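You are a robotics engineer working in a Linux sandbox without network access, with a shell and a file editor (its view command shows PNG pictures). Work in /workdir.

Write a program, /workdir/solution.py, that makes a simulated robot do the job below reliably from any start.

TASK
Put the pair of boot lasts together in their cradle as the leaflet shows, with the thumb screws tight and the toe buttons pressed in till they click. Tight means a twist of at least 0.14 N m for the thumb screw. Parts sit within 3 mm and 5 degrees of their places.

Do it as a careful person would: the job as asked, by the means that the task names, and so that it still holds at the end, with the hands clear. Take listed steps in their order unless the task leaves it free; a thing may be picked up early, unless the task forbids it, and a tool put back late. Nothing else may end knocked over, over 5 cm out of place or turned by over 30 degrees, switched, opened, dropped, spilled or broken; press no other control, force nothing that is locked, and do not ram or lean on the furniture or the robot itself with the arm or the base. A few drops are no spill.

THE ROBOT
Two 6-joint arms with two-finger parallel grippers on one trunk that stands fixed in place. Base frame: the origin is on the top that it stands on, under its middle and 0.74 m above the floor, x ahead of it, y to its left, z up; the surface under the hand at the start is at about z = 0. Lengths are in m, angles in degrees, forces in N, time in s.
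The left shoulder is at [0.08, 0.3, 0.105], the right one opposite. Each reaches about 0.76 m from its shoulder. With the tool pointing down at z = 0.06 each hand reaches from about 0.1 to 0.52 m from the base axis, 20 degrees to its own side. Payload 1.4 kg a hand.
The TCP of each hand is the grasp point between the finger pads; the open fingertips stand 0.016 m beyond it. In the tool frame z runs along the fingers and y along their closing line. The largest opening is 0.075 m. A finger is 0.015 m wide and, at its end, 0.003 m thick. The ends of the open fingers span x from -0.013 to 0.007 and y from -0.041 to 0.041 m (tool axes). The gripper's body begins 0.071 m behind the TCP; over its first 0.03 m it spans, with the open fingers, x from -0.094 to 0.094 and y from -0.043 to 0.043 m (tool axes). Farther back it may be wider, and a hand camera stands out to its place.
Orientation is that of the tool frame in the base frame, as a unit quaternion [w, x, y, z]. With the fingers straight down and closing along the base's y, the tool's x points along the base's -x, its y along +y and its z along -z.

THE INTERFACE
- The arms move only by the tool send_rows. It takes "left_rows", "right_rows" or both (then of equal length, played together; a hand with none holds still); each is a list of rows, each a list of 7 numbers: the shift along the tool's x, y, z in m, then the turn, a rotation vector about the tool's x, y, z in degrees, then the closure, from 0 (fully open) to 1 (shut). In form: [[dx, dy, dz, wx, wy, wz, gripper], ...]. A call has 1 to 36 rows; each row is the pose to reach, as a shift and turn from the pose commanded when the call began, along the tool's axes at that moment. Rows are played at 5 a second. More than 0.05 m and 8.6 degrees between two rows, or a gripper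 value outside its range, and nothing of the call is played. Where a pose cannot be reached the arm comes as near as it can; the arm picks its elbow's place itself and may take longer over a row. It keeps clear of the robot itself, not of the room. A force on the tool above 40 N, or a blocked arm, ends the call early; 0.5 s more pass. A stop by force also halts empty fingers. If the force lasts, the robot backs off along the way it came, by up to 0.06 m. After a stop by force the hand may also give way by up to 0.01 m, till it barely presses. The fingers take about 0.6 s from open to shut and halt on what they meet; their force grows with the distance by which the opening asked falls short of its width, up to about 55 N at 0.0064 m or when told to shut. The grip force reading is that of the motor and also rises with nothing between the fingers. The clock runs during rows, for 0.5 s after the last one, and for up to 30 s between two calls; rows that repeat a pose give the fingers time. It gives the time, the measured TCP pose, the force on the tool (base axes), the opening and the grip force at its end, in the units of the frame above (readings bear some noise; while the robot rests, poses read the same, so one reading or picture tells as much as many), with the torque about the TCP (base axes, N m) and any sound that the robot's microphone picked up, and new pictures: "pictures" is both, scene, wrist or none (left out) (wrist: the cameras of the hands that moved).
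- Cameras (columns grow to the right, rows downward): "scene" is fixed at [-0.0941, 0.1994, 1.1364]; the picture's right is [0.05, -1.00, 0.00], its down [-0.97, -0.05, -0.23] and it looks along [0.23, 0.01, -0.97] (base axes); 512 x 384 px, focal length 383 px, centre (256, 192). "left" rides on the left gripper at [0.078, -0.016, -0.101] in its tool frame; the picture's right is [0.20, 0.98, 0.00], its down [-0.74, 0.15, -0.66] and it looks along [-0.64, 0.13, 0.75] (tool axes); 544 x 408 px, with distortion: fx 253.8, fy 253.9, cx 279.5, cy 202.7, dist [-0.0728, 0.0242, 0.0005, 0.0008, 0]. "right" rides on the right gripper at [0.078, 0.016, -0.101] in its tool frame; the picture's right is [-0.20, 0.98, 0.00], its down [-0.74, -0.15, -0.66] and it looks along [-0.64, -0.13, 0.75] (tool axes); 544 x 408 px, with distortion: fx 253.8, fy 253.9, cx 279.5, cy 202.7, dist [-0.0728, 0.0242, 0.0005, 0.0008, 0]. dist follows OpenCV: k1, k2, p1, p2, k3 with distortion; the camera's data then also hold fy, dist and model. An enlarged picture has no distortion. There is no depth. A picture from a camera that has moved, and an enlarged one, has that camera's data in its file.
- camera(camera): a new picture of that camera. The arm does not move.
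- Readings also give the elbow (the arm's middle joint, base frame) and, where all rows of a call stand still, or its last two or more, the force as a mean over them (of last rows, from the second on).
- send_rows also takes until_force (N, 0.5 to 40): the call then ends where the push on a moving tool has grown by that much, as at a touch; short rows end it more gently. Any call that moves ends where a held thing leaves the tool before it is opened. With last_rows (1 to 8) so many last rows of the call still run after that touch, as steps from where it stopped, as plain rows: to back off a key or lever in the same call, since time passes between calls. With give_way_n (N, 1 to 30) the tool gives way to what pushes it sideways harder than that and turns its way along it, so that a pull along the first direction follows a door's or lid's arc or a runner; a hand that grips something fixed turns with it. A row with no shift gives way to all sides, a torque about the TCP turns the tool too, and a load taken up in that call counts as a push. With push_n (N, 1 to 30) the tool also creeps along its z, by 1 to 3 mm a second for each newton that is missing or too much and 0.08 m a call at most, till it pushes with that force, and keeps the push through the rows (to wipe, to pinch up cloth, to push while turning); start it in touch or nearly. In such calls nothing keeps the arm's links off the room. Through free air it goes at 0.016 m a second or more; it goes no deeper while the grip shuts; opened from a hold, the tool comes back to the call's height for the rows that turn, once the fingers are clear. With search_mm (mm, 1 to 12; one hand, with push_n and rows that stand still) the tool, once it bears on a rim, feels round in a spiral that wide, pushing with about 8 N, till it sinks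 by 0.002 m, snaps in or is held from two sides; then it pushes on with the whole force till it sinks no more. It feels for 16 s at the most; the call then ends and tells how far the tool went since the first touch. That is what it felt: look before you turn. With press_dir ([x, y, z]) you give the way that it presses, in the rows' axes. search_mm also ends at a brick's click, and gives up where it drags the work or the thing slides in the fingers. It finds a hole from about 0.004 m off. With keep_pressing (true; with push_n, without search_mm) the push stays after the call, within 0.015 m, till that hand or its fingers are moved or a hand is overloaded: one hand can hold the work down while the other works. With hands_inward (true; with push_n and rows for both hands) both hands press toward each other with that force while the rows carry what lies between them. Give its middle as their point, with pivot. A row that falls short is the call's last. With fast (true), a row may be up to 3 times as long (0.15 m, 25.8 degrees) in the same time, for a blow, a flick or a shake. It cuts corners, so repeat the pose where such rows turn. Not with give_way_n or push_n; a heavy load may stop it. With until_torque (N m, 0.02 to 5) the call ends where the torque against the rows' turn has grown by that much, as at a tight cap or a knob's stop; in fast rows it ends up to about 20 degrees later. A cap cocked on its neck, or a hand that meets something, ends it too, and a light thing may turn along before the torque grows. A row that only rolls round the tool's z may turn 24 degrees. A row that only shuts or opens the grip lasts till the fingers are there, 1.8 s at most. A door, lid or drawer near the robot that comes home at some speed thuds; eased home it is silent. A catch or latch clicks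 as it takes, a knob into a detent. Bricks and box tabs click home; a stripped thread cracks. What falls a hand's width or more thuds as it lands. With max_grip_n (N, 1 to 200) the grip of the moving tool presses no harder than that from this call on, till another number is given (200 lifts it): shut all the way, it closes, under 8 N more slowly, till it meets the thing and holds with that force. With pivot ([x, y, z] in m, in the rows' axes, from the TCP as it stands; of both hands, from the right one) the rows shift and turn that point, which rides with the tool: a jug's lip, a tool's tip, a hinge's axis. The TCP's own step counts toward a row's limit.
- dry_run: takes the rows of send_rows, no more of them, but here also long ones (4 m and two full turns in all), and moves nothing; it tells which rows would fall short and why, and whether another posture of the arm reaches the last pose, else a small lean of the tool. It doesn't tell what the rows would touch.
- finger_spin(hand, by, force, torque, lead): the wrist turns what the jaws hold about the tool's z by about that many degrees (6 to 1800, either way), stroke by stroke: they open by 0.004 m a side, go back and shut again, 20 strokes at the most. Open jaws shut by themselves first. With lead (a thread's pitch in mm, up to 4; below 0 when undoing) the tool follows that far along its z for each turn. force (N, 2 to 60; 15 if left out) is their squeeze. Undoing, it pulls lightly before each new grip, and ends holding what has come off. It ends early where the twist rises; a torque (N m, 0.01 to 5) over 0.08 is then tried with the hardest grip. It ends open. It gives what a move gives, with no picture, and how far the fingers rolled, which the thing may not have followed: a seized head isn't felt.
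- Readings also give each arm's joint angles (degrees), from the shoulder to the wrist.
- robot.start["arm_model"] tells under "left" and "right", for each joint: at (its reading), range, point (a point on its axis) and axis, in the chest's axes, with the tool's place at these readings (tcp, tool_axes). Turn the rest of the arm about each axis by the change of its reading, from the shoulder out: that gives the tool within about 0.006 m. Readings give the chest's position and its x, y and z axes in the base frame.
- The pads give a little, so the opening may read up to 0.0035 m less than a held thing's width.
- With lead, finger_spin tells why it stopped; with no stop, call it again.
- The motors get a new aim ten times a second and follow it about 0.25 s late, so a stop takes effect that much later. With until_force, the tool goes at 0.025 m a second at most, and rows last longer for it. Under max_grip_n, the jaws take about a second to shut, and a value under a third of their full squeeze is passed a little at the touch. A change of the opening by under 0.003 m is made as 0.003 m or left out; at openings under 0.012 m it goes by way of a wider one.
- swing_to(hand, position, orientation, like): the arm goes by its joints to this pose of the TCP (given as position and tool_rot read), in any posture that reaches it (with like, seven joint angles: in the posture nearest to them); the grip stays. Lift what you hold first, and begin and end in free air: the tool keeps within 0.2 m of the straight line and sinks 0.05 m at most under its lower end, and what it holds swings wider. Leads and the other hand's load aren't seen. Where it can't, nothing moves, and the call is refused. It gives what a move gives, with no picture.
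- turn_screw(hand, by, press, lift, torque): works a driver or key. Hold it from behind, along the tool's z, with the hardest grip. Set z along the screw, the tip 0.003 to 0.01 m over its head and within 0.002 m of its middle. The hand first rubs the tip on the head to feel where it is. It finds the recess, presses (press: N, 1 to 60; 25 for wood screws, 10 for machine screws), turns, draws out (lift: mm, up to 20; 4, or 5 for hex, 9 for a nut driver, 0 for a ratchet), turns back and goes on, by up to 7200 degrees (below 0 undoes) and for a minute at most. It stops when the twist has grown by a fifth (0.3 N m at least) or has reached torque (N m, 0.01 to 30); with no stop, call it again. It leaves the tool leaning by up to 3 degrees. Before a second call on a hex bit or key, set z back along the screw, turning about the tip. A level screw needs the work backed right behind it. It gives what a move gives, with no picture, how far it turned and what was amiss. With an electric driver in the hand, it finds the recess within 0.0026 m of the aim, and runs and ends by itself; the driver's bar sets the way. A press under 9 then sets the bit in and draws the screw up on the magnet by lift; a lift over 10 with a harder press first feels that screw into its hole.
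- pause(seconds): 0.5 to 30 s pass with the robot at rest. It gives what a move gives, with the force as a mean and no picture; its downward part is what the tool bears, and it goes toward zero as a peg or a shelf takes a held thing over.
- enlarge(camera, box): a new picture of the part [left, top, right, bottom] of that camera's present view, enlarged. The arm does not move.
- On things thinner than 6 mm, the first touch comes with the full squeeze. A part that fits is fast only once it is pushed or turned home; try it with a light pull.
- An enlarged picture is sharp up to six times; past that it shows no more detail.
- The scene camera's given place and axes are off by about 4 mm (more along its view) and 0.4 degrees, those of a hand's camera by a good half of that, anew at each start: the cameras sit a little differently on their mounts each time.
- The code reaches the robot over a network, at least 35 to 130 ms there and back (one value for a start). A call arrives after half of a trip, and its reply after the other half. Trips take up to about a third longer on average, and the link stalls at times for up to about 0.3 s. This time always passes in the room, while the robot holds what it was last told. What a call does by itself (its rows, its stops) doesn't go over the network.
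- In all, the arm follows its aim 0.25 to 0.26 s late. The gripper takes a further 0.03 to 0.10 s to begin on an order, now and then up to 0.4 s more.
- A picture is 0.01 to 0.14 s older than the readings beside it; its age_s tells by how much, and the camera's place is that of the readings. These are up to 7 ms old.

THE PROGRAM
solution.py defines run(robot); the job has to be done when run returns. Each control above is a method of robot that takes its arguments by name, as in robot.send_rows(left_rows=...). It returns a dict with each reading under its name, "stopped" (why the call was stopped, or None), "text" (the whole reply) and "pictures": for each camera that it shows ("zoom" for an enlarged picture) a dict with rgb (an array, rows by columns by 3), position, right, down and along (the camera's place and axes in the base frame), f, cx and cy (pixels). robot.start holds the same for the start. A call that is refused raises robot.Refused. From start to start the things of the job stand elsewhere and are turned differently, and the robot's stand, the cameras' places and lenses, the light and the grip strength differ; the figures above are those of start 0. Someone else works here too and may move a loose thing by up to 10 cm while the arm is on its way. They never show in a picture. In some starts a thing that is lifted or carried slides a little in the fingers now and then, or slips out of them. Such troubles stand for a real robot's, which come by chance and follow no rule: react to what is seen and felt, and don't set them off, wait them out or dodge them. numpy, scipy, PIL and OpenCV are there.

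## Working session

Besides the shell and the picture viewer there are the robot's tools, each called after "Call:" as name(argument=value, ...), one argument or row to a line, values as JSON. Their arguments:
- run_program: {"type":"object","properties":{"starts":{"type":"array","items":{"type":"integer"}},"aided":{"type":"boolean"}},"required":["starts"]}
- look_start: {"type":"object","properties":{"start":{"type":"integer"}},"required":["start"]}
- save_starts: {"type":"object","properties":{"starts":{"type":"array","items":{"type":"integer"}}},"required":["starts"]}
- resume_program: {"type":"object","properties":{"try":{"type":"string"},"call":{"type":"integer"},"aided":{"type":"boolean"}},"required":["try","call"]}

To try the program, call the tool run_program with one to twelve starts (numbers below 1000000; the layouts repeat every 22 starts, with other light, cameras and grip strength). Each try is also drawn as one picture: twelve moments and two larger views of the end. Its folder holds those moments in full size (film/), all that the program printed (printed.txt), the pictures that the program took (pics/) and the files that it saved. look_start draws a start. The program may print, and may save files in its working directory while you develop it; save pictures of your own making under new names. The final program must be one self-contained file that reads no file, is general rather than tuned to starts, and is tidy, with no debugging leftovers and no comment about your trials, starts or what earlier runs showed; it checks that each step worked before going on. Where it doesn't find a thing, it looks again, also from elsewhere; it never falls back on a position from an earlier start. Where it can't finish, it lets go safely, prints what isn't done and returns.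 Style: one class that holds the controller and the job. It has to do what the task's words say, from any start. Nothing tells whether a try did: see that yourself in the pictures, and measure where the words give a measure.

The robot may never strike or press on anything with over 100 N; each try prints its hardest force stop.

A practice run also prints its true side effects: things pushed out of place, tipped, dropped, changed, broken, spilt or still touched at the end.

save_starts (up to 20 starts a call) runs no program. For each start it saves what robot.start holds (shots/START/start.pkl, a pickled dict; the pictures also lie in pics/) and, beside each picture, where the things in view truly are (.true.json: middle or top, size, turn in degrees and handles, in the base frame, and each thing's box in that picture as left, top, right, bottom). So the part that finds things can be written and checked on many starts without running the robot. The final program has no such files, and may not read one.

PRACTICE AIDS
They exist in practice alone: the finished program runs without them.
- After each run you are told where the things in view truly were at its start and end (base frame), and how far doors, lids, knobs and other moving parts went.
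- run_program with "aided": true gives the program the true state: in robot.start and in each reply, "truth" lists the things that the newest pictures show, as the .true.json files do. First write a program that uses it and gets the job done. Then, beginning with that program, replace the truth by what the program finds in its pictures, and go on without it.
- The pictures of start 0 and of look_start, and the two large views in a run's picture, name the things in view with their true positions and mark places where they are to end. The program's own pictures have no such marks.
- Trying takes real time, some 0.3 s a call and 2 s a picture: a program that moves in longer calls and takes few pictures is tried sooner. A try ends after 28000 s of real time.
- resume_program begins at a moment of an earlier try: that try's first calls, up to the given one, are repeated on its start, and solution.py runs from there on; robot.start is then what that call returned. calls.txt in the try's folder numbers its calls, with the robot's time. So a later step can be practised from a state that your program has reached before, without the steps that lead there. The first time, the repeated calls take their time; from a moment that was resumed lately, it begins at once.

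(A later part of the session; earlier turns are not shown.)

```bash
cd /workdir; cat src/d_state.py src/e_motion.py
```

```text
# ------------------------------------------------------------------------------------------------- the robot's job

COLOURS = {'cradle': 'brown', 'heel': 'green', 'fore': 'green', 'instep': 'green', 'screw': 'brass',
           'thimble': 'steel', 'button': None}

# Small parts: the tint that gives one away, if not its own colour, and that patch's area; how far the origin lies
# above the patch; the tilts at which the part can rest, with the patch's height. Lengths are in millimetres.
CLUES = {'screw': (None, 330), 'thimble': ('hollow', 65), 'button': (None, 200)}
PATCH_SHIFTS = {'screw': 0, 'thimble': -4, 'button': 2}
RESTS = {'screw': ((82, 11), (180, 6), (0, 62)), 'thimble': ((0, 42),), 'button': ((90, 7), (180, 8), (0, 11))}

TWIST, PITCH, PUSH = 0.25, 1.0, 22
LEAFLET_SLOPE = 1.46
SAFE_HEIGHT = 0.11
PARKED = {'left': np.array([0., -10, 60, 70, 90, 0]), 'right': np.array([20., -10, 60, 70, 90, 0])}

# What is unknown of an arm, with standard deviations: for each joint its offset, its give under one N m, its play
# and a part that drifts as the arm moves; then the twists by which its foot and its camera's seat are off.
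OFFSET, GIVE, PLAY, DRIFT, FOOT, SEAT = (slice(6 * i, 6 * i + 6) for i in range(6))
DRIFT_SIZE = np.array([0.12, 0.06, 0.07, 0.1, 0.12, 0.12])
ARM_DOUBT = np.r_[1, 1, 1, 2.5, 2.5, 3, 0.01, 0.1, 0.1, 0.6, 0.6, 0.01, [0.08] * 6, DRIFT_SIZE,
                  np.sqrt(np.diag(spread((1, 1, 2.5), (0.4, 0.6, 0.01)))), np.sqrt(np.diag(spread(2, 0.25)))]
USUAL_ERRORS = np.where(np.arange(36) == PLAY.start, -0.12, 0)

# By how many degrees a joint's command has to lead before the joint slips.
STICKING = 0.3

# How far the hand goes, roughly, for one degree of each joint.
JOINT_LEVERS = np.array([0.4, 0.4, 0.35, 0.25, 0.2, 0.13]) * DEGREE


class LastAssembler:
    """Drives the two arms and puts the lasts together."""

    def __init__(self, robot):
        self.robot = robot
        self.random = np.random.default_rng(0)
        self.doubt = np.zeros((0, 0))
        self.scene = Record(name='scene', errors=np.zeros(6), sightings=0,
                            slot=self.new_slot(np.diag(spread(8, 0.4))))
        self.arms = [Record(name=name, side=side, errors=USUAL_ERRORS.copy(), slot=self.new_slot(ARM_DOUBT ** 2),
                            q=None, sense=np.zeros(6), command=None, sag=np.zeros(6), grip=0.0, opening=FULL_OPENING,
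                            held=None, sightings=0) for name, side in SIDES.items()]
        self.busy = self.arms[0]
        self.cradle = self.new_thing('cradle', 'cradle', 0)
        self.parts = [self.new_thing(f'{name} {kind}', kind, side) for kind in ORIGINS for name, side in SIDES.items()]
        for part in self.parts:
            part.grasps, part.dislikes = grasps_of(part)
        for source in self.arms + [self.scene]:
            source.table, source.samples = np.array([0.06, -0.18, 4.9]), []
        self.stand = stand_points()
        self.clear = np.zeros((len(ROOM_LEVELS), *CELLS.shape[:2]), bool)
        self.no_leaflet = np.zeros(CELLS.shape[1], bool)
        self.wall, self.far, self.clutter, self.daring = 0.41, 0.4, None, 0.0
        self.views, self.unmapped, self.dismissed = [], [], []
        self.unsearched = np.ones(len(PLACES))
        self.note(robot.start)

    def new_slot(self, variances):
        """Room in the filter for some more unknowns."""
        size = len(self.doubt)
        self.doubt = np.diag(np.r_[np.diag(self.doubt), variances])
        return np.arange(size, len(self.doubt))

    def new_thing(self, name, kind, side):
        return Record(name=name, kind=kind, side=side, pose=None, holder=None, seated=False, done=False,
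                      shape=cradle_shape() if kind == 'cradle' else part_shape(kind, side),
                      colour=COLOURS[kind] or ('red' if side > 0 else 'blue'), slot=self.new_slot(np.ones(6)))

    # ------------------------------------------------------------------------------- what is where

    def known(self):
        return [thing for thing in [self.cradle] + self.parts if thing.pose is not None]

    def world_pose(self, thing):
        return thing.pose if thing.holder is None else self.tool(thing.holder) @ thing.pose

    def misreading(self, arm, q, sense):
        """By how much the joints truly stand off their readings."""
        errors = arm.errors
        return errors[OFFSET] + errors[GIVE] * weight_torques(arm.side, q) + errors[PLAY] * sense + errors[DRIFT]

    def true_posture(self, arm):
        return arm.q + self.misreading(arm, arm.q, arm.sense)

    def foot(self, arm):
        return shift(*shoulder(arm.side)) @ from_twist(arm.errors[FOOT]) @ shift(*-shoulder(arm.side))

    def tool(self, arm, postures=None):
        """Where the tool truly is, now or in the given true postures."""
        return tool_pose(arm.side, self.true_posture(arm) if postures is None else postures, self.foot(arm))

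    def postures(self, arm, tools):
        return posture(arm.side, inverse(self.foot(arm)) @ tools)

    def mount(self, arm):
        return camera_mount(arm.side) @ from_twist(arm.errors[SEAT])

    def note(self, reply):
        """Take in the readings of a reply; the drifting errors are forgotten as the arms move."""
        for arm in self.arms:
            q = np.delete(np.array(reply[f'{arm.name}_joint angles'], float), 2)
            arm.opening = max(0.0, reply[f'{arm.name}_opening'])
            if arm.q is not None and np.abs(q - arm.q).max() > 0.05:
                moved = q - arm.q
                arm.sense = np.clip(arm.sense + 5 * moved, -1, 1)
                kept = np.exp(-0.1 - norm(moved) / 30 - np.abs(moved) / 15)
                slot = arm.slot[DRIFT]
                arm.errors[DRIFT] *= kept
                self.doubt[slot] *= kept[:, None]
                self.doubt[:, slot] *= kept
                self.doubt[slot, slot] += (1 - kept ** 2) * DRIFT_SIZE ** 2
            arm.q = q
        return reply

    def put(self, thing, place, lengths, angles, holder=None):
        """Start a thing's estimate anew; its doubts are in millimetres and degrees along its parent's axes."""
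        thing.pose, thing.holder = place, holder
        self.doubt[thing.slot] = 0
        self.doubt[:, thing.slot] = 0
        self.loosen(thing, lengths, angles)

    def loosen(self, thing, lengths, angles):
        axes = twist_map(pose(thing.pose[:3, :3].T))
        axes[5] *= 0.001 if thing.kind in PROFILES else 1
        self.doubt[np.ix_(thing.slot, thing.slot)] += axes @ spread(lengths, angles) @ axes.T

    def view_of(self, source, picture):
        view = make_view(picture)
        view.source, view.gripper = source, np.zeros((0, 3, 3))
        if source is not self.scene:
            view.q = posture(source.side, view.reported @ inverse(camera_mount(source.side)))
            view.q = view.q if np.abs(view.q - source.q).max() < 0.6 else source.q
            view.sense, source.q = source.sense, view.q
            view.gripper = apply(inverse(self.mount(source)), gripper_triangles(source.opening))
        view.camera = self.camera_of(view)[0]
        view.open = cv2.erode(255 - silhouette(view, view.gripper), np.ones((7, 7)))
        return view

    def camera_of(self, view):
        """Where the camera truly was, and how the filter's unknowns twist it in its own frame."""
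        source, effect = view.source, np.zeros((6, len(self.doubt)))
        effect[:, source.slot[-6:]] = np.eye(6)
        if source is self.scene:
            return view.reported @ from_twist(source.errors), effect
        frames = links(source.side, view.q + self.misreading(source, view.q, view.sense), self.foot(source))
        camera = frames[-1] @ self.mount(source)
        points, axes = joint_lines(source.side, frames)
        joints = twist_map(inverse(camera)) @ np.c_[np.cross(points, axes), axes].T * DEGREE
        for block, factor in ((OFFSET, 1), (GIVE, weight_torques(source.side, view.q)), (PLAY, view.sense), (DRIFT, 1)):
            effect[:, source.slot[block]] = joints * factor
        effect[:, source.slot[FOOT]] = twist_map(inverse(camera) @ self.foot(source) @ shift(*shoulder(source.side)))
        return camera, effect

    def aim_doubt(self, view):
        """By how many degrees the camera may have pointed elsewhere."""
        view.camera, effect = self.camera_of(view)
        return np.sqrt(np.trace(effect[3:] @ self.doubt @ effect[3:].T)) / DEGREE

    def expect(self, view, thing):
        """A thing's place in the camera's frame, and how the filter's unknowns twist it."""
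        camera, effect = self.camera_of(view)
        if thing.holder is view.source:
            place = inverse(self.mount(thing.holder)) @ thing.pose
            effect[:, thing.holder.slot[:-6]] = 0
        else:
            place = inverse(camera) @ self.world_pose(thing)
        effect[:, thing.slot] = -twist_map(place)
        return place, -effect

    def blockers(self, view, thing, place):
        """Triangles, in the camera's frame, of whatever may stand between the camera and a thing."""
        toward, extent = place[:3, 3], norm(thing.shape.sparse).max()
        triangles = [view.gripper]
        for other in self.known():
            if other is not thing and other is not self.cradle:
                there = inverse(view.camera) @ self.world_pose(other)
                nearest = toward * np.clip(there[:3, 3] @ toward / (toward @ toward), 0, 1)
                if norm(there[:3, 3] - nearest) < extent + norm(other.shape.sparse).max():
                    triangles.append(apply(there, other.shape.triangles))
        return np.concatenate(triangles)

    def absorb(self, view, thing, fit):
        """Kalman update from a fitted outline, iterated because the first corrections are large."""
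        own = twist_map(fit.place)
        pixel = norm(fit.place[:3, 3]) / view.focal
        blur = 0.3 * pixel / np.sqrt(np.var(fit.points, 0).sum())
        flaws = own @ spread(0.1 + 0.1 * pixel / MM, 0.06 + blur / DEGREE * np.array(
            [1, 1, 1e3 if thing.kind in PROFILES else 0.5])) @ own.T
        scaling = 0.3 * blur if thing.kind == 'cradle' else blur + 0.05 * (thing.kind in PROFILES)
        flaws[:3, :3] += np.outer(fit.place[:3, 3], fit.place[:3, 3]) * scaling ** 2
        softening = np.linalg.inv(np.eye(6) + fit.information @ flaws)
        information, pull = softening @ fit.information, softening @ fit.pull
        done = np.zeros(len(self.doubt))
        for _ in range(3):
            place, effect = self.expect(view, thing)
            cross = self.doubt @ effect.T
            gain = cross @ np.linalg.inv(np.eye(6) + information @ effect @ cross)
            step = gain @ (information @ (to_twist(fit.place @ inverse(place)) + effect @ done) + pull) - done
            done += step
            for source in self.arms + [self.scene]:
                source.errors += step[source.slot]
            for other in self.known():
                other.pose = other.pose @ from_twist(step[other.slot])
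            if np.abs(step).max() < 0.2:
                break
        self.doubt -= gain @ information @ cross.T
        self.doubt = (self.doubt + self.doubt.T) / 2
        view.camera = self.camera_of(view)[0]

    def measure(self, view, thing, lengths=0.5, angles=0.4):
        """Fit a thing in a view, allowing that much beyond the filter's doubt; None if too little of it shows."""
        place, effect = self.expect(view, thing)
        if not in_picture(view, project(view, apply(place, thing.shape.sparse))).any():
            return None
        own = twist_map(place)
        doubt = 1.5 * effect @ self.doubt @ effect.T + own @ spread(lengths, angles) @ own.T
        return fit_edges(view, thing, place, doubt, self.blockers(view, thing, place))

    def try_at(self, view, thing, place, lengths, angles):
        """Fit a thing's shape near a supposed place in the room, whatever is known of the thing itself."""
        camera, effect = self.camera_of(view)
        local, own = inverse(camera) @ place, twist_map(inverse(camera) @ pose(position=place[:3, 3]))
        doubt = effect @ self.doubt @ effect.T + own @ spread(lengths, angles) @ own.T
        return fit_edges(view, thing, local, doubt, self.blockers(view, thing, local))

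    # ------------------------------------------------------------------------------- room to move

    def arm_spheres(self, arm, postures, in_hand):
        """Centres and radii of spheres given in the tool frame, followed by those of the arm's links."""
        frames = links(arm.side, postures, self.foot(arm))
        groups = {6: in_hand, **ARM_SPHERES}
        return (np.concatenate([apply(frames[link], spheres[:, :3]) for link, spheres in groups.items()], -2),
                np.concatenate([spheres[:, 3] for spheres in groups.values()]))

    def other(self, arm):
        return self.arms[arm is self.arms[0]]

    def standing_points(self, without=None):
        """Points on the robot's stand and on the known things that no hand holds."""
        return np.concatenate([self.stand] + [apply(thing.pose, thing.shape.points) for thing in self.known()
                                              if thing.holder is None and thing is not without])

    def room(self, arm=None, without=None, floor=0.0):
        """Everything to keep clear of; for a given arm that includes the other one."""
        clouds = [self.standing_points(without), self.clutter_points()]
        if arm is not None:
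            other = self.other(arm)
            spheres = np.column_stack(self.arm_spheres(other, self.true_posture(other), self.carried(other)))
            clouds.append(sphere_points(spheres[spheres[:, 3] > 9 * MM] + [0, 0, 0, 0.015]))
        return Record(tree=cKDTree(np.concatenate(clouds), balanced_tree=False), floor=floor)

    def gaps(self, arm, postures, room, in_hand):
        """Free distance round each sphere of hand and arm, for each of a stack of true postures."""
        centres, radii = self.arm_spheres(arm, postures, in_hand)
        free = np.minimum(room.tree.query(centres, distance_upper_bound=0.085, eps=0.1)[0], 0.085)
        free = np.minimum(free, centres[..., 2] - np.maximum(room.floor, self.support(centres)))
        free = np.minimum(free, self.wall - centres[..., 1])
        upper_arm, hand = links(arm.side, postures, self.foot(arm))[1], slice(len(in_hand))
        local = apply(inverse(upper_arm), centres[..., hand, :])
        local[..., 2] -= np.clip(local[..., 2], 0, 0.264)
        free[..., hand] = np.minimum(free[..., hand], norm(local) - 0.04)
        return free - radii

    def within_limits(self, arm, postures):
        """Degrees that true postures have to spare; negative out of reach or close above the shoulder."""
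        q = postures - arm.errors[OFFSET]
        upper, lower, hand = np.moveaxis(np.cumsum(q[..., 1:4], -1) * DEGREE, -1, 0)
        ahead = 0.02 + 0.264 * np.sin(upper) + 0.245 * np.sin(lower) - 0.06 * np.cos(lower) + 0.074 * np.sin(hand)
        return np.nan_to_num(np.minimum(np.minimum(q - LOWEST, HIGHEST - q).min(-1), (ahead - 0.06) * 300), nan=-99)

    def leaned(self, arm, tools):
        """A stack of tool poses, each leaning outward as far as the arm needs to reach it well."""
        axes = unit(np.cross(tools[:, :3, 3] - shoulder(arm.side), [0, 0, 1]))
        tools, spare = tools.copy(), self.within_limits(arm, self.postures(arm, tools))
        for _ in range(3):
            short = np.flatnonzero(spare < 8)
            if len(short):
                tried = pose(Rotation.from_rotvec(axes[short] * 5 * DEGREE).as_matrix() @ tools[short, :3, :3],
                             tools[short, :3, 3])
                gained = self.within_limits(arm, self.postures(arm, tried))
                better = gained >= spare[short]
                tools[short[better]], spare[short[better]] = tried[better], gained[better]
        return tools

    def carried(self, arm, opening=None):
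        """Spheres of the hand and of what it holds."""
        spheres = hand_spheres(arm.side, arm.opening if opening is None else opening)
        if arm.held is None:
            return spheres
        points = apply(arm.held.pose, thin(arm.held.shape.points, 0.016 if arm.held.kind in BLOCKS else 0.008))
        return np.r_[spheres, np.c_[points, np.full(len(points), 3 * MM)]]

    def free_way(self, arm, start, end, room, in_hand, margin):
        """Whether the straight way in joint space keeps the margin, or no less than its two ends do."""
        shares = np.linspace(0, 1, 3 + int(np.abs(end - start) @ JOINT_LEVERS / 0.03))
        postures = start + np.outer(shares, end - start)
        if self.within_limits(arm, postures)[1:-1].min() < 0:
            return False
        gaps = self.gaps(arm, postures, room, in_hand)
        travel = shares[:, None] * (np.abs(end - start) @ JOINT_LEVERS)
        needed = np.minimum(gaps[0] + 0.1 * travel, gaps[-1] + 0.1 * travel[::-1]) - 3 * MM
        return bool(np.all(gaps >= np.minimum(margin, needed)))

    def route(self, arm, goal, room, in_hand, margin=0.022):
        """Postures from the present one to the goal by a short free way, or None."""
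        start = self.true_posture(arm)
        if self.free_way(arm, start, goal, room, in_hand, margin):
            return [start, goal]
        scales = self.random.uniform(0.15, 1, (900, 1))
        stops = start + self.random.random((900, 1)) * (goal - start)
        stops += scales * (self.random.normal(size=(900, 6)) * [12, 14, 14, 18, 12, 25] + [0, -14, -14, 0, 0, 0])
        stops = stops[self.within_limits(arm, stops) > 2]
        stops = stops[self.gaps(arm, stops, room, in_hand).min(1) > margin + 5 * MM]
        outward, inward = (np.abs(stops - end) @ JOINT_LEVERS for end in (start, goal))
        firsts, lasts = [], []
        for stop in stops[np.argsort(outward + inward)[:90]]:
            first, last = (self.free_way(arm, end, stop, room, in_hand, margin) for end in (start, goal))
            if first and last:
                return [start, stop, goal]
            for a, b in [(stop, b) for b in lasts[:3] if first] + [(a, stop) for a in firsts[:3] if last]:
                if self.free_way(arm, a, b, room, in_hand, margin):
                    return [start, a, b, goal]
            firsts += [stop] * first
            lasts += [stop] * last
        return None

    # ------------------------------------------------------------------------------- moving

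    def resync(self, arm):
        """Make the commanded pose known again, by commanding the pose that the arm reads."""
        arm.command = tool_pose(arm.side, np.clip(arm.q + arm.sag, LOWEST + 0.5, HIGHEST - 0.5))
        x, y, z, w = Rotation.from_matrix(arm.command[:3, :3]).as_quat().tolist()
        try:
            self.note(self.robot.swing_to(hand=arm.name, position=arm.command[:3, 3].tolist(),
                                          orientation=[w, x, y, z], like=np.insert(arm.q, 2, 0).tolist()))
        except self.robot.Refused:
            self.log('resync refused')

    def send(self, arm, commands, **options):
        """Play commanded tool poses as rows; gives the last reply, with 'complete' false if it ended early."""
        for first in range(0, len(commands), 36):
            twists = to_twist(inverse(arm.command) @ commands[first:first + 36])
            rows = np.c_[twists[:, :3], twists[:, 3:] / DEGREE, np.full(len(twists), arm.grip)].tolist()
            reply = self.note(self.robot.send_rows(**{f'{arm.name}_rows': rows}, pictures='none', **options))
            reply['complete'] = not reply['stopped'] and 'out of reach' not in reply['text']
            if not reply['complete']:
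                arm.command = tool_pose(arm.side, arm.q + arm.sag)
                break
            arm.command = commands[first:first + 36][-1]
        return reply

    def commands_for(self, arm, postures):
        """Tool poses to command so that the arm truly passes through these postures, and the last readings due."""
        lead, sense, leads, senses = np.zeros(6), arm.sense, [], []
        for step in np.diff(postures, axis=0, prepend=self.true_posture(arm)[None]):
            lead, sense = np.clip(lead + 6 * step, -1, 1), np.clip(sense + 5 * step, -1, 1)
            leads.append(lead)
            senses.append(sense)
        readings = postures - self.misreading(arm, postures, np.array(senses))
        aims = np.clip(readings + arm.sag + STICKING * np.array(leads), LOWEST + 0.3, HIGHEST - 0.3)
        return tool_pose(arm.side, aims), readings[-1]

    def paced(self, commands, speed):
        """Rows along a finely sampled way that start and end gently; speed is in metres a second."""
        steps = to_twist(inverse(commands[:-1]) @ commands[1:])
        rows = np.maximum(norm(steps[:, :3]) / (speed / 5), norm(steps[:, 3:]) / (min(8, 2 + 30 * speed) * DEGREE))
        rows = np.r_[0, np.cumsum(rows + 1e-9)]
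        count = int(np.ceil(rows[-1] + min(1.3, rows[-1])))
        pace = np.minimum(1, 0.55 * np.minimum(np.arange(count) + 1, count - np.arange(count) - 0.2))
        where = np.interp(np.cumsum(pace) / pace.sum() * rows[-1], rows, np.arange(len(rows)))
        before = np.minimum(where.astype(int), len(steps) - 1)
        return commands[before] @ from_twist(steps[before] * (where - before)[:, None])

    def follow(self, arm, legs, speed, learn=1.0, **options):
        """Move along legs of finely sampled true postures, and learn that share of the arm's sag at the end."""
        commands, due = self.commands_for(arm, np.concatenate(legs))
        rows, last = [], arm.command
        for leg in np.split(commands, np.cumsum([len(leg) for leg in legs[:-1]], dtype=int)):
            miss = to_twist(inverse(leg[0]) @ last)
            rows.append(self.paced(leg @ from_twist(np.outer(np.linspace(1, 0, len(leg)), miss)), speed))
            last = rows[-1][-1]
        reply = self.send(arm, np.concatenate(rows + [last[None]]), **options)
        self.log('~', learn, due - arm.q, (self.tool(arm)[:3, 3] - self.tool(arm, legs[-1][-1])[:3, 3]) / MM, legs[-1][-1] - legs[0][0])
        if reply['complete']:
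            arm.sag = np.clip(arm.sag + learn * (due - arm.q), -6, 6)
        else:
            self.resync(arm)
        return reply

    def steer(self, arm, goals, speed=0.05, learn=0.6, **options):
        """Move the tool straight through one or more poses; false if they are out of reach or the arm is stopped."""
        tools = np.r_[self.tool(arm)[None], np.reshape(goals, (-1, 4, 4))]
        legs = [self.postures(arm, blend(a, b, np.linspace(0, 1, 12))) for a, b in zip(tools, tools[1:])]
        if np.isnan(legs).any():
            return False
        return self.follow(arm, legs, speed, learn, **options)['complete']

    def travel(self, arm, goal, room=None, speed=0.22):
        """Go to a true posture through free air; false if there is no way or the arm was stopped."""
        room, in_hand = room or self.room(arm), self.carried(arm, max(arm.opening, FULL_OPENING * (1 - arm.grip)))
        stops = self.route(arm, goal, room, in_hand) or self.route(arm, goal, room, in_hand, 0.012)
        if stops is None:
            return False
        return self.follow(arm, [np.linspace(a, b, 40) for a, b in zip(stops, stops[1:])], speed, 0.85)['complete']

    def set_opening(self, arm, opening):
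        grip = 1 - min(opening / FULL_OPENING, 1)
        if abs(grip - arm.grip) > 0.01:
            arm.grip = grip
            self.send(arm, np.stack([arm.command] * 3))

    def park(self, arm):
        """Lift an arm out of the way of the other one and of the fixed camera."""
        return np.abs(self.true_posture(arm) - PARKED[arm.name]).max() < 8 or self.travel(arm, PARKED[arm.name])

    def wake(self, arm):
        """Shut the fingers and rise from the pose in which the arm was left."""
        self.resync(arm)
        arm.grip = 1.0
        self.follow(arm, [np.linspace(self.true_posture(arm), PARKED[arm.name], 40)], 0.2)
```

```bash
cd /workdir; cat src/f_search.py
```

```text
    # ------------------------------------------------------------------------------- looking

    def photograph(self, source):
        """A new picture; it also tells more of how the table's colour looks to this camera."""
        view = self.view_of(source, self.robot.camera(camera=source.name)['pictures'][source.name])
        places = CELLS[8:68:2, 20:158:2].reshape(-1, 3)
        places = places[(seen_at(view, view.open, places) > 0) & (self.support(places) == 0)]
        if len(places) > 50 and len(source.samples) < 12:
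            samples = sample(shades(view), project(view, apply(inverse(view.camera), places))[None])[0]
            source.samples.append(samples[(norm(samples[:, :2] - [0.06, -0.18]) < 0.16) & (samples[:, 2] > 4)])
            samples = np.concatenate(source.samples + [source.table[None]])
            source.table = np.median(samples, 0)
            for width in (0.06, 0.04, 0.03):
                source.table = np.exp(-(norm((samples - source.table)[:, :2]) / width) ** 2) @ np.c_[
                    samples, np.ones(len(samples))]
                source.table = source.table[:3] / source.table[3]
        return view

    def zoom(self, view, points):
        """An enlarged picture round these points of the room, or None if it would show no more than the view."""
        pixels = project(view, apply(inverse(view.camera), points))
        pixels = pixels[in_picture(view, pixels, 0)]
        if len(pixels) == 0:
            return None
        low, high = pixels.min(0), pixels.max(0)
        half = view.size / 2 * max(1 / 5, np.max((high - low + 24) / view.size))
        if half[0] > 0.4 * view.size[0]:
            return None
        middle = np.clip((low + high) / 2, half, view.size - half)
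        box = np.r_[np.ceil(middle - half), np.floor(middle + half)].astype(int).tolist()
        reply = self.robot.enlarge(camera=view.source.name, box=box)
        return self.view_of(view.source, reply['pictures']['zoom'])

    def showing(self, view, thing, place):
        """Shares of a thing's telling surface that show its own colour and the ground's; zeros if it is hidden."""
        points = thing.shape.points
        if thing.kind in ('screw', 'thimble'):
            points = points[points[:, 2] > (-5 if thing.kind == 'screw' else 3.5) * MM]
        points = apply(place, points[::1 + len(points) // 250])
        shown = in_picture(view, project(view, points)) & ~hidden(points, self.blockers(view, thing, place))
        if shown.mean() < (0.1 if thing.kind not in PROFILES else 0.3):
            return 0, 0
        points = apply(view.camera, points[shown])
        return seen_at(view, tint(view, thing.colour), points).mean(), seen_at(view, ground(view), points).mean()

    def convincing(self, view, thing, fit):
        if fit is None or fit.share < 0.4 or fit.matched.sum() < 14:
            return False
        own, bare = self.showing(view, thing, fit.place)
        return bare < 0.5 if thing.kind == 'thimble' else own > 0.5 or thing.kind == 'cradle'

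    def track(self, view, things):
        """Follow things in a view, the largest first, and give up those that have left their place."""
        seen = []
        for thing in sorted(things, key=lambda thing: -len(thing.shape.points)):
            fit = self.measure(view, thing)
            if self.convincing(view, thing, fit):
                self.absorb(view, thing, fit)
                seen.append(thing.name)
            elif fit and thing.kind != 'cradle' and thing.holder is None and self.aim_doubt(view) < 1:
                if self.showing(view, thing, self.expect(view, thing)[0])[1] > 0.7:
                    self.lose(thing)
        return seen

    def observe(self, source):
        """Take a picture, follow what is known in it and seek what is not."""
        view = self.photograph(source)
        view.seen = self.track(view, self.known())
        source.sightings += bool(view.seen)
        self.views = self.views[-20:] + [view]
        self.unmapped.append(view)
        if self.cradle.pose is None:
            self.seek_cradle(view)
        elif source is not self.scene:
            self.seek_blocks()
            self.seek_small_parts(view)
            self.tick_off(view)
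        self.map_room()
        return view

    # ------------------------------------------------------------------------------- the map of the table

    def support(self, places):
        """Height of the table or the cradle under these places."""
        if self.cradle.pose is None:
            return np.zeros(places.shape[:-1])
        return cradle_heights(apply(inverse(self.cradle.pose), places))

    def map_room(self):
        """Room is clear where a well-aimed picture shows the ground through it, and where known things lie."""
        aimed = [self.cradle.pose is not None and self.aim_doubt(view) < 0.9 for view in self.unmapped]
        for view in [view for view, good in zip(self.unmapped, aimed) if good]:
            fixed = view.source is self.scene
            plate = silhouette(view, apply(inverse(view.camera) @ self.cradle.pose, self.cradle.shape.triangles))
            bare = cv2.medianBlur(np.maximum(tint(view, 'table'), ground(view) & cv2.dilate(plate, np.ones((7, 7)))), 3)
            bare = cv2.erode(bare & view.open, np.ones((7, 7) if fixed else (3, 3)))
            points = layers(ROOM_LEVELS)
            self.clear |= (seen_at(view, bare, points) > 0.5) & (fixed | (norm(points - view.camera[:3, 3]) < 0.65))
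            slope = np.linspace(0.03, 0.09, 7)[:, None, None] * [1, 0, LEAFLET_SLOPE] + CELLS[0] * [0, 1, 0]
            self.no_leaflet |= seen_at(view, bare, slope + [self.far + 0.015, 0, 0]).mean(0) > 0.55
        self.unmapped = [view for view, good in zip(self.unmapped, aimed) if not good][-8:]
        for thing in self.known():
            if thing.holder is None:
                self.clear |= footprint(apply(thing.pose, thing.shape.points))
        rows = np.flatnonzero(self.clear[0].sum(0) >= 8)
        self.wall = max(self.wall, CELLS[0, rows.max(initial=0), 1] + CELL / 2)
        self.clutter = None

    def leaflet_columns(self):
        possible = ~self.no_leaflet & (CELLS[0, :, 1] < self.wall)
        return cv2.morphologyEx(np.uint8(possible), cv2.MORPH_OPEN, np.ones((19, 1)))[:, 0] > 0

    def clutter_points(self):
        """Points on what may stand about besides the parts: small things, the sloping leaflets, the back wall."""
        if self.clutter is None:
            filled = np.logical_and.accumulate(~self.clear)
            inner = np.stack([cv2.erode(layer.astype(np.uint8), np.ones((3, 3))) > 0 for layer in filled])
            inner &= np.r_[filled[1:], filled[:1] & False]
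            slopes = grid(np.arange(0, 0.2, 0.008), CELLS[0, self.leaflet_columns(), 1])
            self.clutter = np.r_[layers(ROOM_LEVELS + 4 * MM - self.daring)[filled & ~inner],
                                 np.c_[slopes + [self.far, 0], slopes[:, 0] * LEAFLET_SLOPE],
                                 grid([self.far + 0.28], CELLS[0, ::3, 1], np.arange(0, 0.5, 0.024))]
        return self.clutter

    # ------------------------------------------------------------------------------- finding things

    def seek_cradle(self, view):
        """The cradle is the large brown rectangle before the robot."""
        points = layers([PLATE_TOP * MM])
        evidence = seen_at(view, tint(view, 'brown') & view.open, points)
        evidence -= seen_at(view, tint(view, 'table') & view.open, points)
        evidence *= (points[..., 0] > -0.03) & (points[..., 0] < 0.6)
        places = grid(np.arange(-0.176, 0.18, CELL), np.arange(-0.144, 0.15, CELL), [0])
        inside = np.all(np.abs(places[:, :2]) < PLATE * MM, 1)
        score, place = next(best_matches(np.float32(evidence), np.where(inside, 1, -0.4) / inside.sum(), places,
                                         range(-24, 25, 3)))[0]
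        if score < 0.3:
            return
        doubt = self.aim_doubt(view)
        self.put(self.cradle, place, (10 + 5 * doubt, 10 + 5 * doubt, 0.3), (0.05, 0.05, 3 + doubt))
        if self.track(view, [self.cradle]) or view.source is self.scene:
            self.far = apply(self.cradle.pose, self.cradle.shape.sparse)[:, 0].max()
        else:
            self.cradle.pose = None

    def missing(self, kinds):
        return [part for part in self.parts if part.pose is None and part.kind in kinds]

    def seek_blocks(self):
        """Match the missing blocks to the room that looks green from every side, and check them by their edges."""
        views = [view for view in self.views if self.missing(BLOCKS) and view.source is not self.scene
                 and self.aim_doubt(view) < 1.5]
        if not views:
            return
        points = layers(BLOCK_LEVELS)
        green, other = np.zeros((2, *points.shape[:-1]), np.float32)
        for view in views:
            covered = [apply(inverse(view.camera) @ self.world_pose(part), part.shape.triangles)
                       for part in self.known() if part.kind in BLOCKS]
            usable = view.open & ~silhouette(view, np.concatenate(covered + [np.zeros((0, 3, 3))]))
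            weight = ramp(norm(points - view.camera[:3, 3]), 0.8, 0.3)
            green += weight * seen_at(view, tint(view, 'green') & usable, points)
            other += weight * seen_at(view, (ground(view) | tint(view, 'pale')) & usable, points)
        evidence = (green - 2 * other) / (green + 2 * other + 0.2)
        for part in self.known():
            if part.kind in BLOCKS and part.holder is None:
                evidence[:, footprint(apply(part.pose, part.shape.points))] = -0.5
        for kind, pair in ((kind, self.pair(kind)) for kind in BLOCKS if self.missing([kind])):
            for matches in best_matches(evidence, *block_template(self.missing([kind])[0].shape), range(0, 360, 10)):
                matches = [place for score, place in matches if score > max(0.4, 0.75 * matches[0][0])]
                if matches and self.check_block(pair, matches, views):
                    return self.seek_blocks()

    def pair(self, kind):
        return [part for part in self.parts if part.kind == kind]

    def check_block(self, pair, matches, views):
        """Fit both mirror forms at the best matches, in the views that show most; keep the one that convinces."""
        tried, outcomes = [], []
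        for place in matches:
            if len(tried) == 5 or any(norm(rotation_vector(inverse(place) @ old)) < 25 * DEGREE for old in tried):
                continue
            tried.append(place)
            points = apply(place, 0.85 * pair[0].shape.sparse)
            shown = np.array([seen_at(view, tint(view, 'green') & view.open, points).mean() for view in views])
            merit = ramp(shown, 0.45, 0.85) / [norm(view.camera[:3, 3] - place[:3, 3]) for view in views]
            best = [views[i] for i in np.argsort(-merit)[:2] if merit[i] > max(1, 0.6 * merit.max())]
            for part in pair if any(view is late for view in best for late in views[-2:]) else []:
                fits = [self.try_at(view, part, place, (5, 5, 0.3), (0.2, 0.2, 7)) for view in best]
                shares = [fit.share if self.convincing(view, part, fit) else 0 for view, fit in zip(best, fits)]
                if max(shares) > 0:
                    chosen = int(np.argmax(shares))
                    outcomes.append((np.mean(shares), part, best[chosen], fits[chosen]))
        outcomes.sort(key=lambda outcome: -outcome[0])
        if not outcomes:
            return False
        self.log(pair[0].kind, [(o[1].name[0], round(float(o[0]), 2)) for o in outcomes])
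        share, part, view, fit = outcomes[0]
        if share < 0.55 or part.holder or part.seated or any(
                rival is not part and other > share - 0.12 for other, rival, *_ in outcomes):
            return False
        if part.pose is not None:
            part.pose = None
            return False
        self.put(part, level(view.camera @ fit.place, 0), (10, 10, 0.2), (0.1, 0.1, 5))
        self.absorb(view, part, fit)
        return True

    def seek_small_parts(self, view):
        """Enlarge each patch that may be a missing small part, and try the part there in each way it can rest."""
        for colour in sorted({part.colour for part in self.missing(PROFILES) if self.aim_doubt(view) < 1.5}):
            wanted = [part for part in self.missing(PROFILES) if part.colour == colour]
            clue, size = CLUES[wanted[0].kind]
            _, _, stats, middles = cv2.connectedComponentsWithStats(np.uint8(tint(view, clue or colour) > 128))
            for pixel, area in zip(middles[1:], stats[1:, 4]):
                spot = at_height(view, pixel, (RESTS[wanted[0].kind][0][1] + 3) * MM)
                distance = norm(spot - view.camera[:3, 3])
                if not (0.3 < area * (distance / MM / view.focal) ** 2 / size < 3.3 and distance < 0.55
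                        and self.promising(view, wanted[0], spot)):
                    continue
                close = self.zoom(view, spot + grid(*[[-1, 1]] * 2, [0]) * 1.1 * norm(wanted[0].shape.points).max())
                if not self.check_small_part(close or view, wanted[0], spot):
                    self.dismissed.append((colour, spot, distance))
                elif wanted.pop(0) and not wanted:
                    break

    def promising(self, view, part, spot):
        """Whether a patch is worth a closer look: its surroundings fit, and it is neither known nor dismissed."""
        core, rim, around = (spot + circle(0, 0, 0, radius) * MM for radius in (2, 8, 16 + 5 * (part.kind == 'screw')))
        if seen_at(view, view.open, around).mean() < 0.85 or seen_at(view, ground(view), around).mean() < 0.25:
            return False
        if part.kind == 'thimble':
            dark, bright = (seen_at(view, view.rgb[..., 1], ring) for ring in (core, rim))
            if np.percentile(dark, 85) > 0.6 * np.percentile(bright, 15) or seen_at(
                    view, tint(view, 'green'), rim).mean() > 0.4:
                return False
        distance = norm(spot - view.camera[:3, 3])
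        return not any(other.colour == part.colour and norm(self.world_pose(other)[:2, 3] - spot[:2]) < 0.02
                       for other in self.known()) and sum(
            1 if distance < 0.75 * far else 1.5 for colour, old, far in self.dismissed
            if colour == part.colour and norm(old - spot) < 0.015) < 3

    def resting(self, part, view, pixel):
        """Poses in which a small part may rest with its telling patch on a pixel."""
        for tilt, height in RESTS[part.kind]:
            spot = at_height(view, pixel, height * MM)
            spot = at_height(view, pixel, height * MM + self.support(spot[None])[0])
            for yaw in range(0, 360, 24) if 0 < tilt < 180 else [0]:
                place = shift(*spot) @ turn(Z, yaw) @ turn(Y, tilt)
                if part.kind == 'screw' and 0 < tilt < 180:
                    head, tip = self.support(apply(place, np.array([[0, 0, 0], [0, 0, -0.055]])))
                    place = place @ turn(Y, (tip - head) / 0.055 / DEGREE)
                yield place @ shift(0, 0, PATCH_SHIFTS[part.kind] * MM)

    def check_small_part(self, view, part, spot):
        pixel, fits = project(view, apply(inverse(view.camera), spot[None]))[0], []
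        places = list(self.resting(part, view, pixel))
        tried = [self.try_at(view, part, place, (1, 1, 2.5), (2, 2, 9)) for place in places]
        for fit in tried:
            if self.convincing(view, part, fit):
                proof = fit.matched[fit.points[:, 2] > 3.5 * MM if part.kind == 'thimble' else fit.points[:, 2] < -7 * MM]
                if len(proof) == 0 or proof.mean() > (0.55 if part.kind == 'thimble' else 0.35):
                    fits.append(fit)
        fit = max(fits, key=lambda fit: (fit.matched - 0.3).sum(), default=None)
        self.log(part.name, spot, fit and round(fit.share, 2), len(fits))
        if fit is None or fit.share < 0.48:
            return False
        place = places[[other is fit for other in tried].index(True)]
        even = np.ptp(self.support(apply(place, part.shape.points))) == 0 and place[2, 3] < 0.055
        self.put(part, place, (15, 15, 0.5 if even else 3), (1, 1, 30) if even else (6, 6, 30))
        self.absorb(view, part, fit)
        return True

    def log(self, *items):
        pass

    # ------------------------------------------------------------------------------- where to look from

    def lookouts(self, arm, room, around=None):
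        """Random free postures of an arm with closed fingers; near a place in the room if one is given."""
        q = self.random.uniform([-150, -35, 25, 15, 40, -110], [150, 60, 150, 84, 140, 110], (20000, 6))
        q = q[self.within_limits(arm, q) > 3]
        tools = self.tool(arm, q)
        cameras = tools @ self.mount(arm)
        keep = (cameras[:, 2, 2] < -0.35) & (tools[:, 2, 3] > room.floor + 0.04) & (tools[:, 1, 3] < self.wall)
        if around is not None:
            seen = apply(inverse(cameras), around[None])[:, 0]
            keep &= (seen[:, 2] > 0.7 * norm(seen)) & (seen[:, 1] < 0)
            keep &= norm(seen) <= np.sort(norm(seen[keep]))[:900].max(initial=0)
        q = q[keep][:1500]
        return q[self.gaps(arm, q, room, self.carried(arm, 0.0)).min(1) > 0.025][:500]

    def sight(self, arm, postures, points):
        """Pixels to the millimetre at which each posture's camera would show each point; 0 where it would not."""
        cameras = self.tool(arm, postures) @ self.mount(arm)
        seen = apply(inverse(cameras), points).astype(np.float32)
        depth = np.maximum(seen[..., 2], 0.02)
        across, down = seen[..., 0] / depth, seen[..., 1] / depth
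        shown = (np.abs(across) < 0.9) & (down > -0.68) & (down < np.minimum(0.35, 1.2 * np.abs(across) - 0.3))
        spheres = [(0.06, 0.3 * side, z, 0.045) for side in (1, -1) for z in (0.03, 0.1)]
        spheres += [(-0.27 * z, 0, z, 0.045) for z in (0.03, 0.1, 0.17)]
        spheres += [(*centre, radius) for thing in self.known() if thing.kind in BLOCKS and thing.holder is None
                    for centre, radius in zip(apply(thing.pose, BULK[thing.kind][:, :3]), BULK[thing.kind][:, 3])]
        spheres = np.array(spheres)
        spheres = spheres[np.max(norm(spheres[:, None, :3] - points), 1) > 1.3 * spheres[:, 3]]
        own, radii = self.arm_spheres(arm, postures, np.zeros((0, 4)))
        centres = apply(inverse(cameras), np.concatenate([np.tile(spheres[:, :3], (len(own), 1, 1)), own[:, :3]], 1))
        distance, rays = norm(seen), unit(seen)
        for centre, radius in zip(np.moveaxis(centres.astype(np.float32), 1, 0), np.r_[spheres[:, 3], radii]):
            along = (rays @ centre[..., None])[..., 0]
            shown &= (along < 0) | (along > distance) | (np.sum(centre ** 2, -1)[:, None] - along ** 2 > radius ** 2)
        steepness = np.clip((cameras[:, None, 2, 3] - points[:, 2]) / distance, 0, 1)
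        return shown * 0.254 / distance * np.sqrt(steepness)

    def tick_off(self, view):
        """Places need less searching once a picture has shown them, above all if it showed them bare."""
        shown = ramp(self.sight(view.source, self.true_posture(view.source)[None], PLACES)[0], 0.25, 0.7)
        bare = seen_at(view, cv2.erode(ground(view) & view.open, np.ones((9, 9))), PLACES)
        self.unsearched *= 1 - shown * (0.4 + 0.55 * bare) * (self.aim_doubt(view) < 1.5)

    def scan(self, arm, places, needs, count, enough=lambda: False, around=None):
        """Look at places from up to so many sides, each time from where most of the present needs are met."""
        used = []
        while len(used) < count and not enough():
            self.set_opening(arm, 0.0)
            room = self.room(arm, floor=SAFE_HEIGHT if self.missing(BLOCKS) else 0.05)
            postures, weights = self.lookouts(arm, room, around), needs()
            wanted = np.flatnonzero(weights > 0.3 * np.quantile(weights, 0.97) * self.random.random(len(weights)))
            if len(wanted) == 0 or len(postures) == 0:
                return
            wanted = self.random.permutation(wanted)[:500]
            gains = ramp(self.sight(arm, postures, places[wanted]), 0.25, 0.75) @ weights[wanted]
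            cameras = self.tool(arm, postures) @ self.mount(arm)
            for camera in used:
                gains *= ramp(norm(cameras[:, :3, 3] - camera[:3, 3]) + 0.2 * norm(cameras[:, :3, 2] - camera[:3, 2]),
                              0.04, 0.2)
            order = np.argsort(-gains / (1.5 + np.abs(postures - arm.q) @ JOINT_LEVERS))[:4]
            if gains[order[0]] < 0.03 * weights[wanted].sum() or not any(
                    self.travel(arm, postures[i], room) for i in order):
                return
            used.append(self.observe(arm).camera)

    def employ(self, arm):
        """Get an arm ready to work: the other one is parked, and this one has seen enough to know how it stands."""
        self.park(self.other(arm))
        self.busy = arm
        marks = np.concatenate([apply(thing.pose, thing.shape.sparse[::4]) for thing in self.known()
                                if thing.holder is None])
        self.scan(arm, marks, lambda: np.ones(len(marks)), 5, lambda: arm.sightings >= 2)

    def find_cradle(self):
        self.observe(self.scene)
        ahead = (np.abs(PLACES[:, :2] - [0.3, 0]) < [0.15, 0.5]).all(1)
        for arm in self.arms:
            self.scan(arm, PLACES, lambda: 1.0 * ahead, 8, lambda: self.cradle.pose is not None)
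            self.park(arm)
        return self.cradle.pose is not None

    def search(self, likely, enough, rounds=3):
        """Search the table with either arm till enough is found; likely weighs the places."""
        def needs():
            taken = footprint(np.concatenate([apply(thing.pose, thing.shape.points) for thing in self.known()
                                              if thing.kind in BLOCKS] + [CELLS[0, :1]]))
            taken[CELLS[:, 0, 0] > self.far + 0.02] |= self.leaflet_columns() & self.no_leaflet.any()
            return self.unsearched * likely * ~taken[cells_under(PLACES)] * (PLACES[:, 1] < self.wall + 0.06)

        for _ in range(rounds):
            for arm in sorted(self.arms, key=lambda arm: -arm.side * (likely @ PLACES[:, 1])):
                if enough():
                    return
                self.employ(arm)
                self.scan(arm, PLACES, needs, 12, enough)
            if not enough():
                self.unsearched, likely = np.sqrt(self.unsearched) + 0.1, likely + 0.05
```

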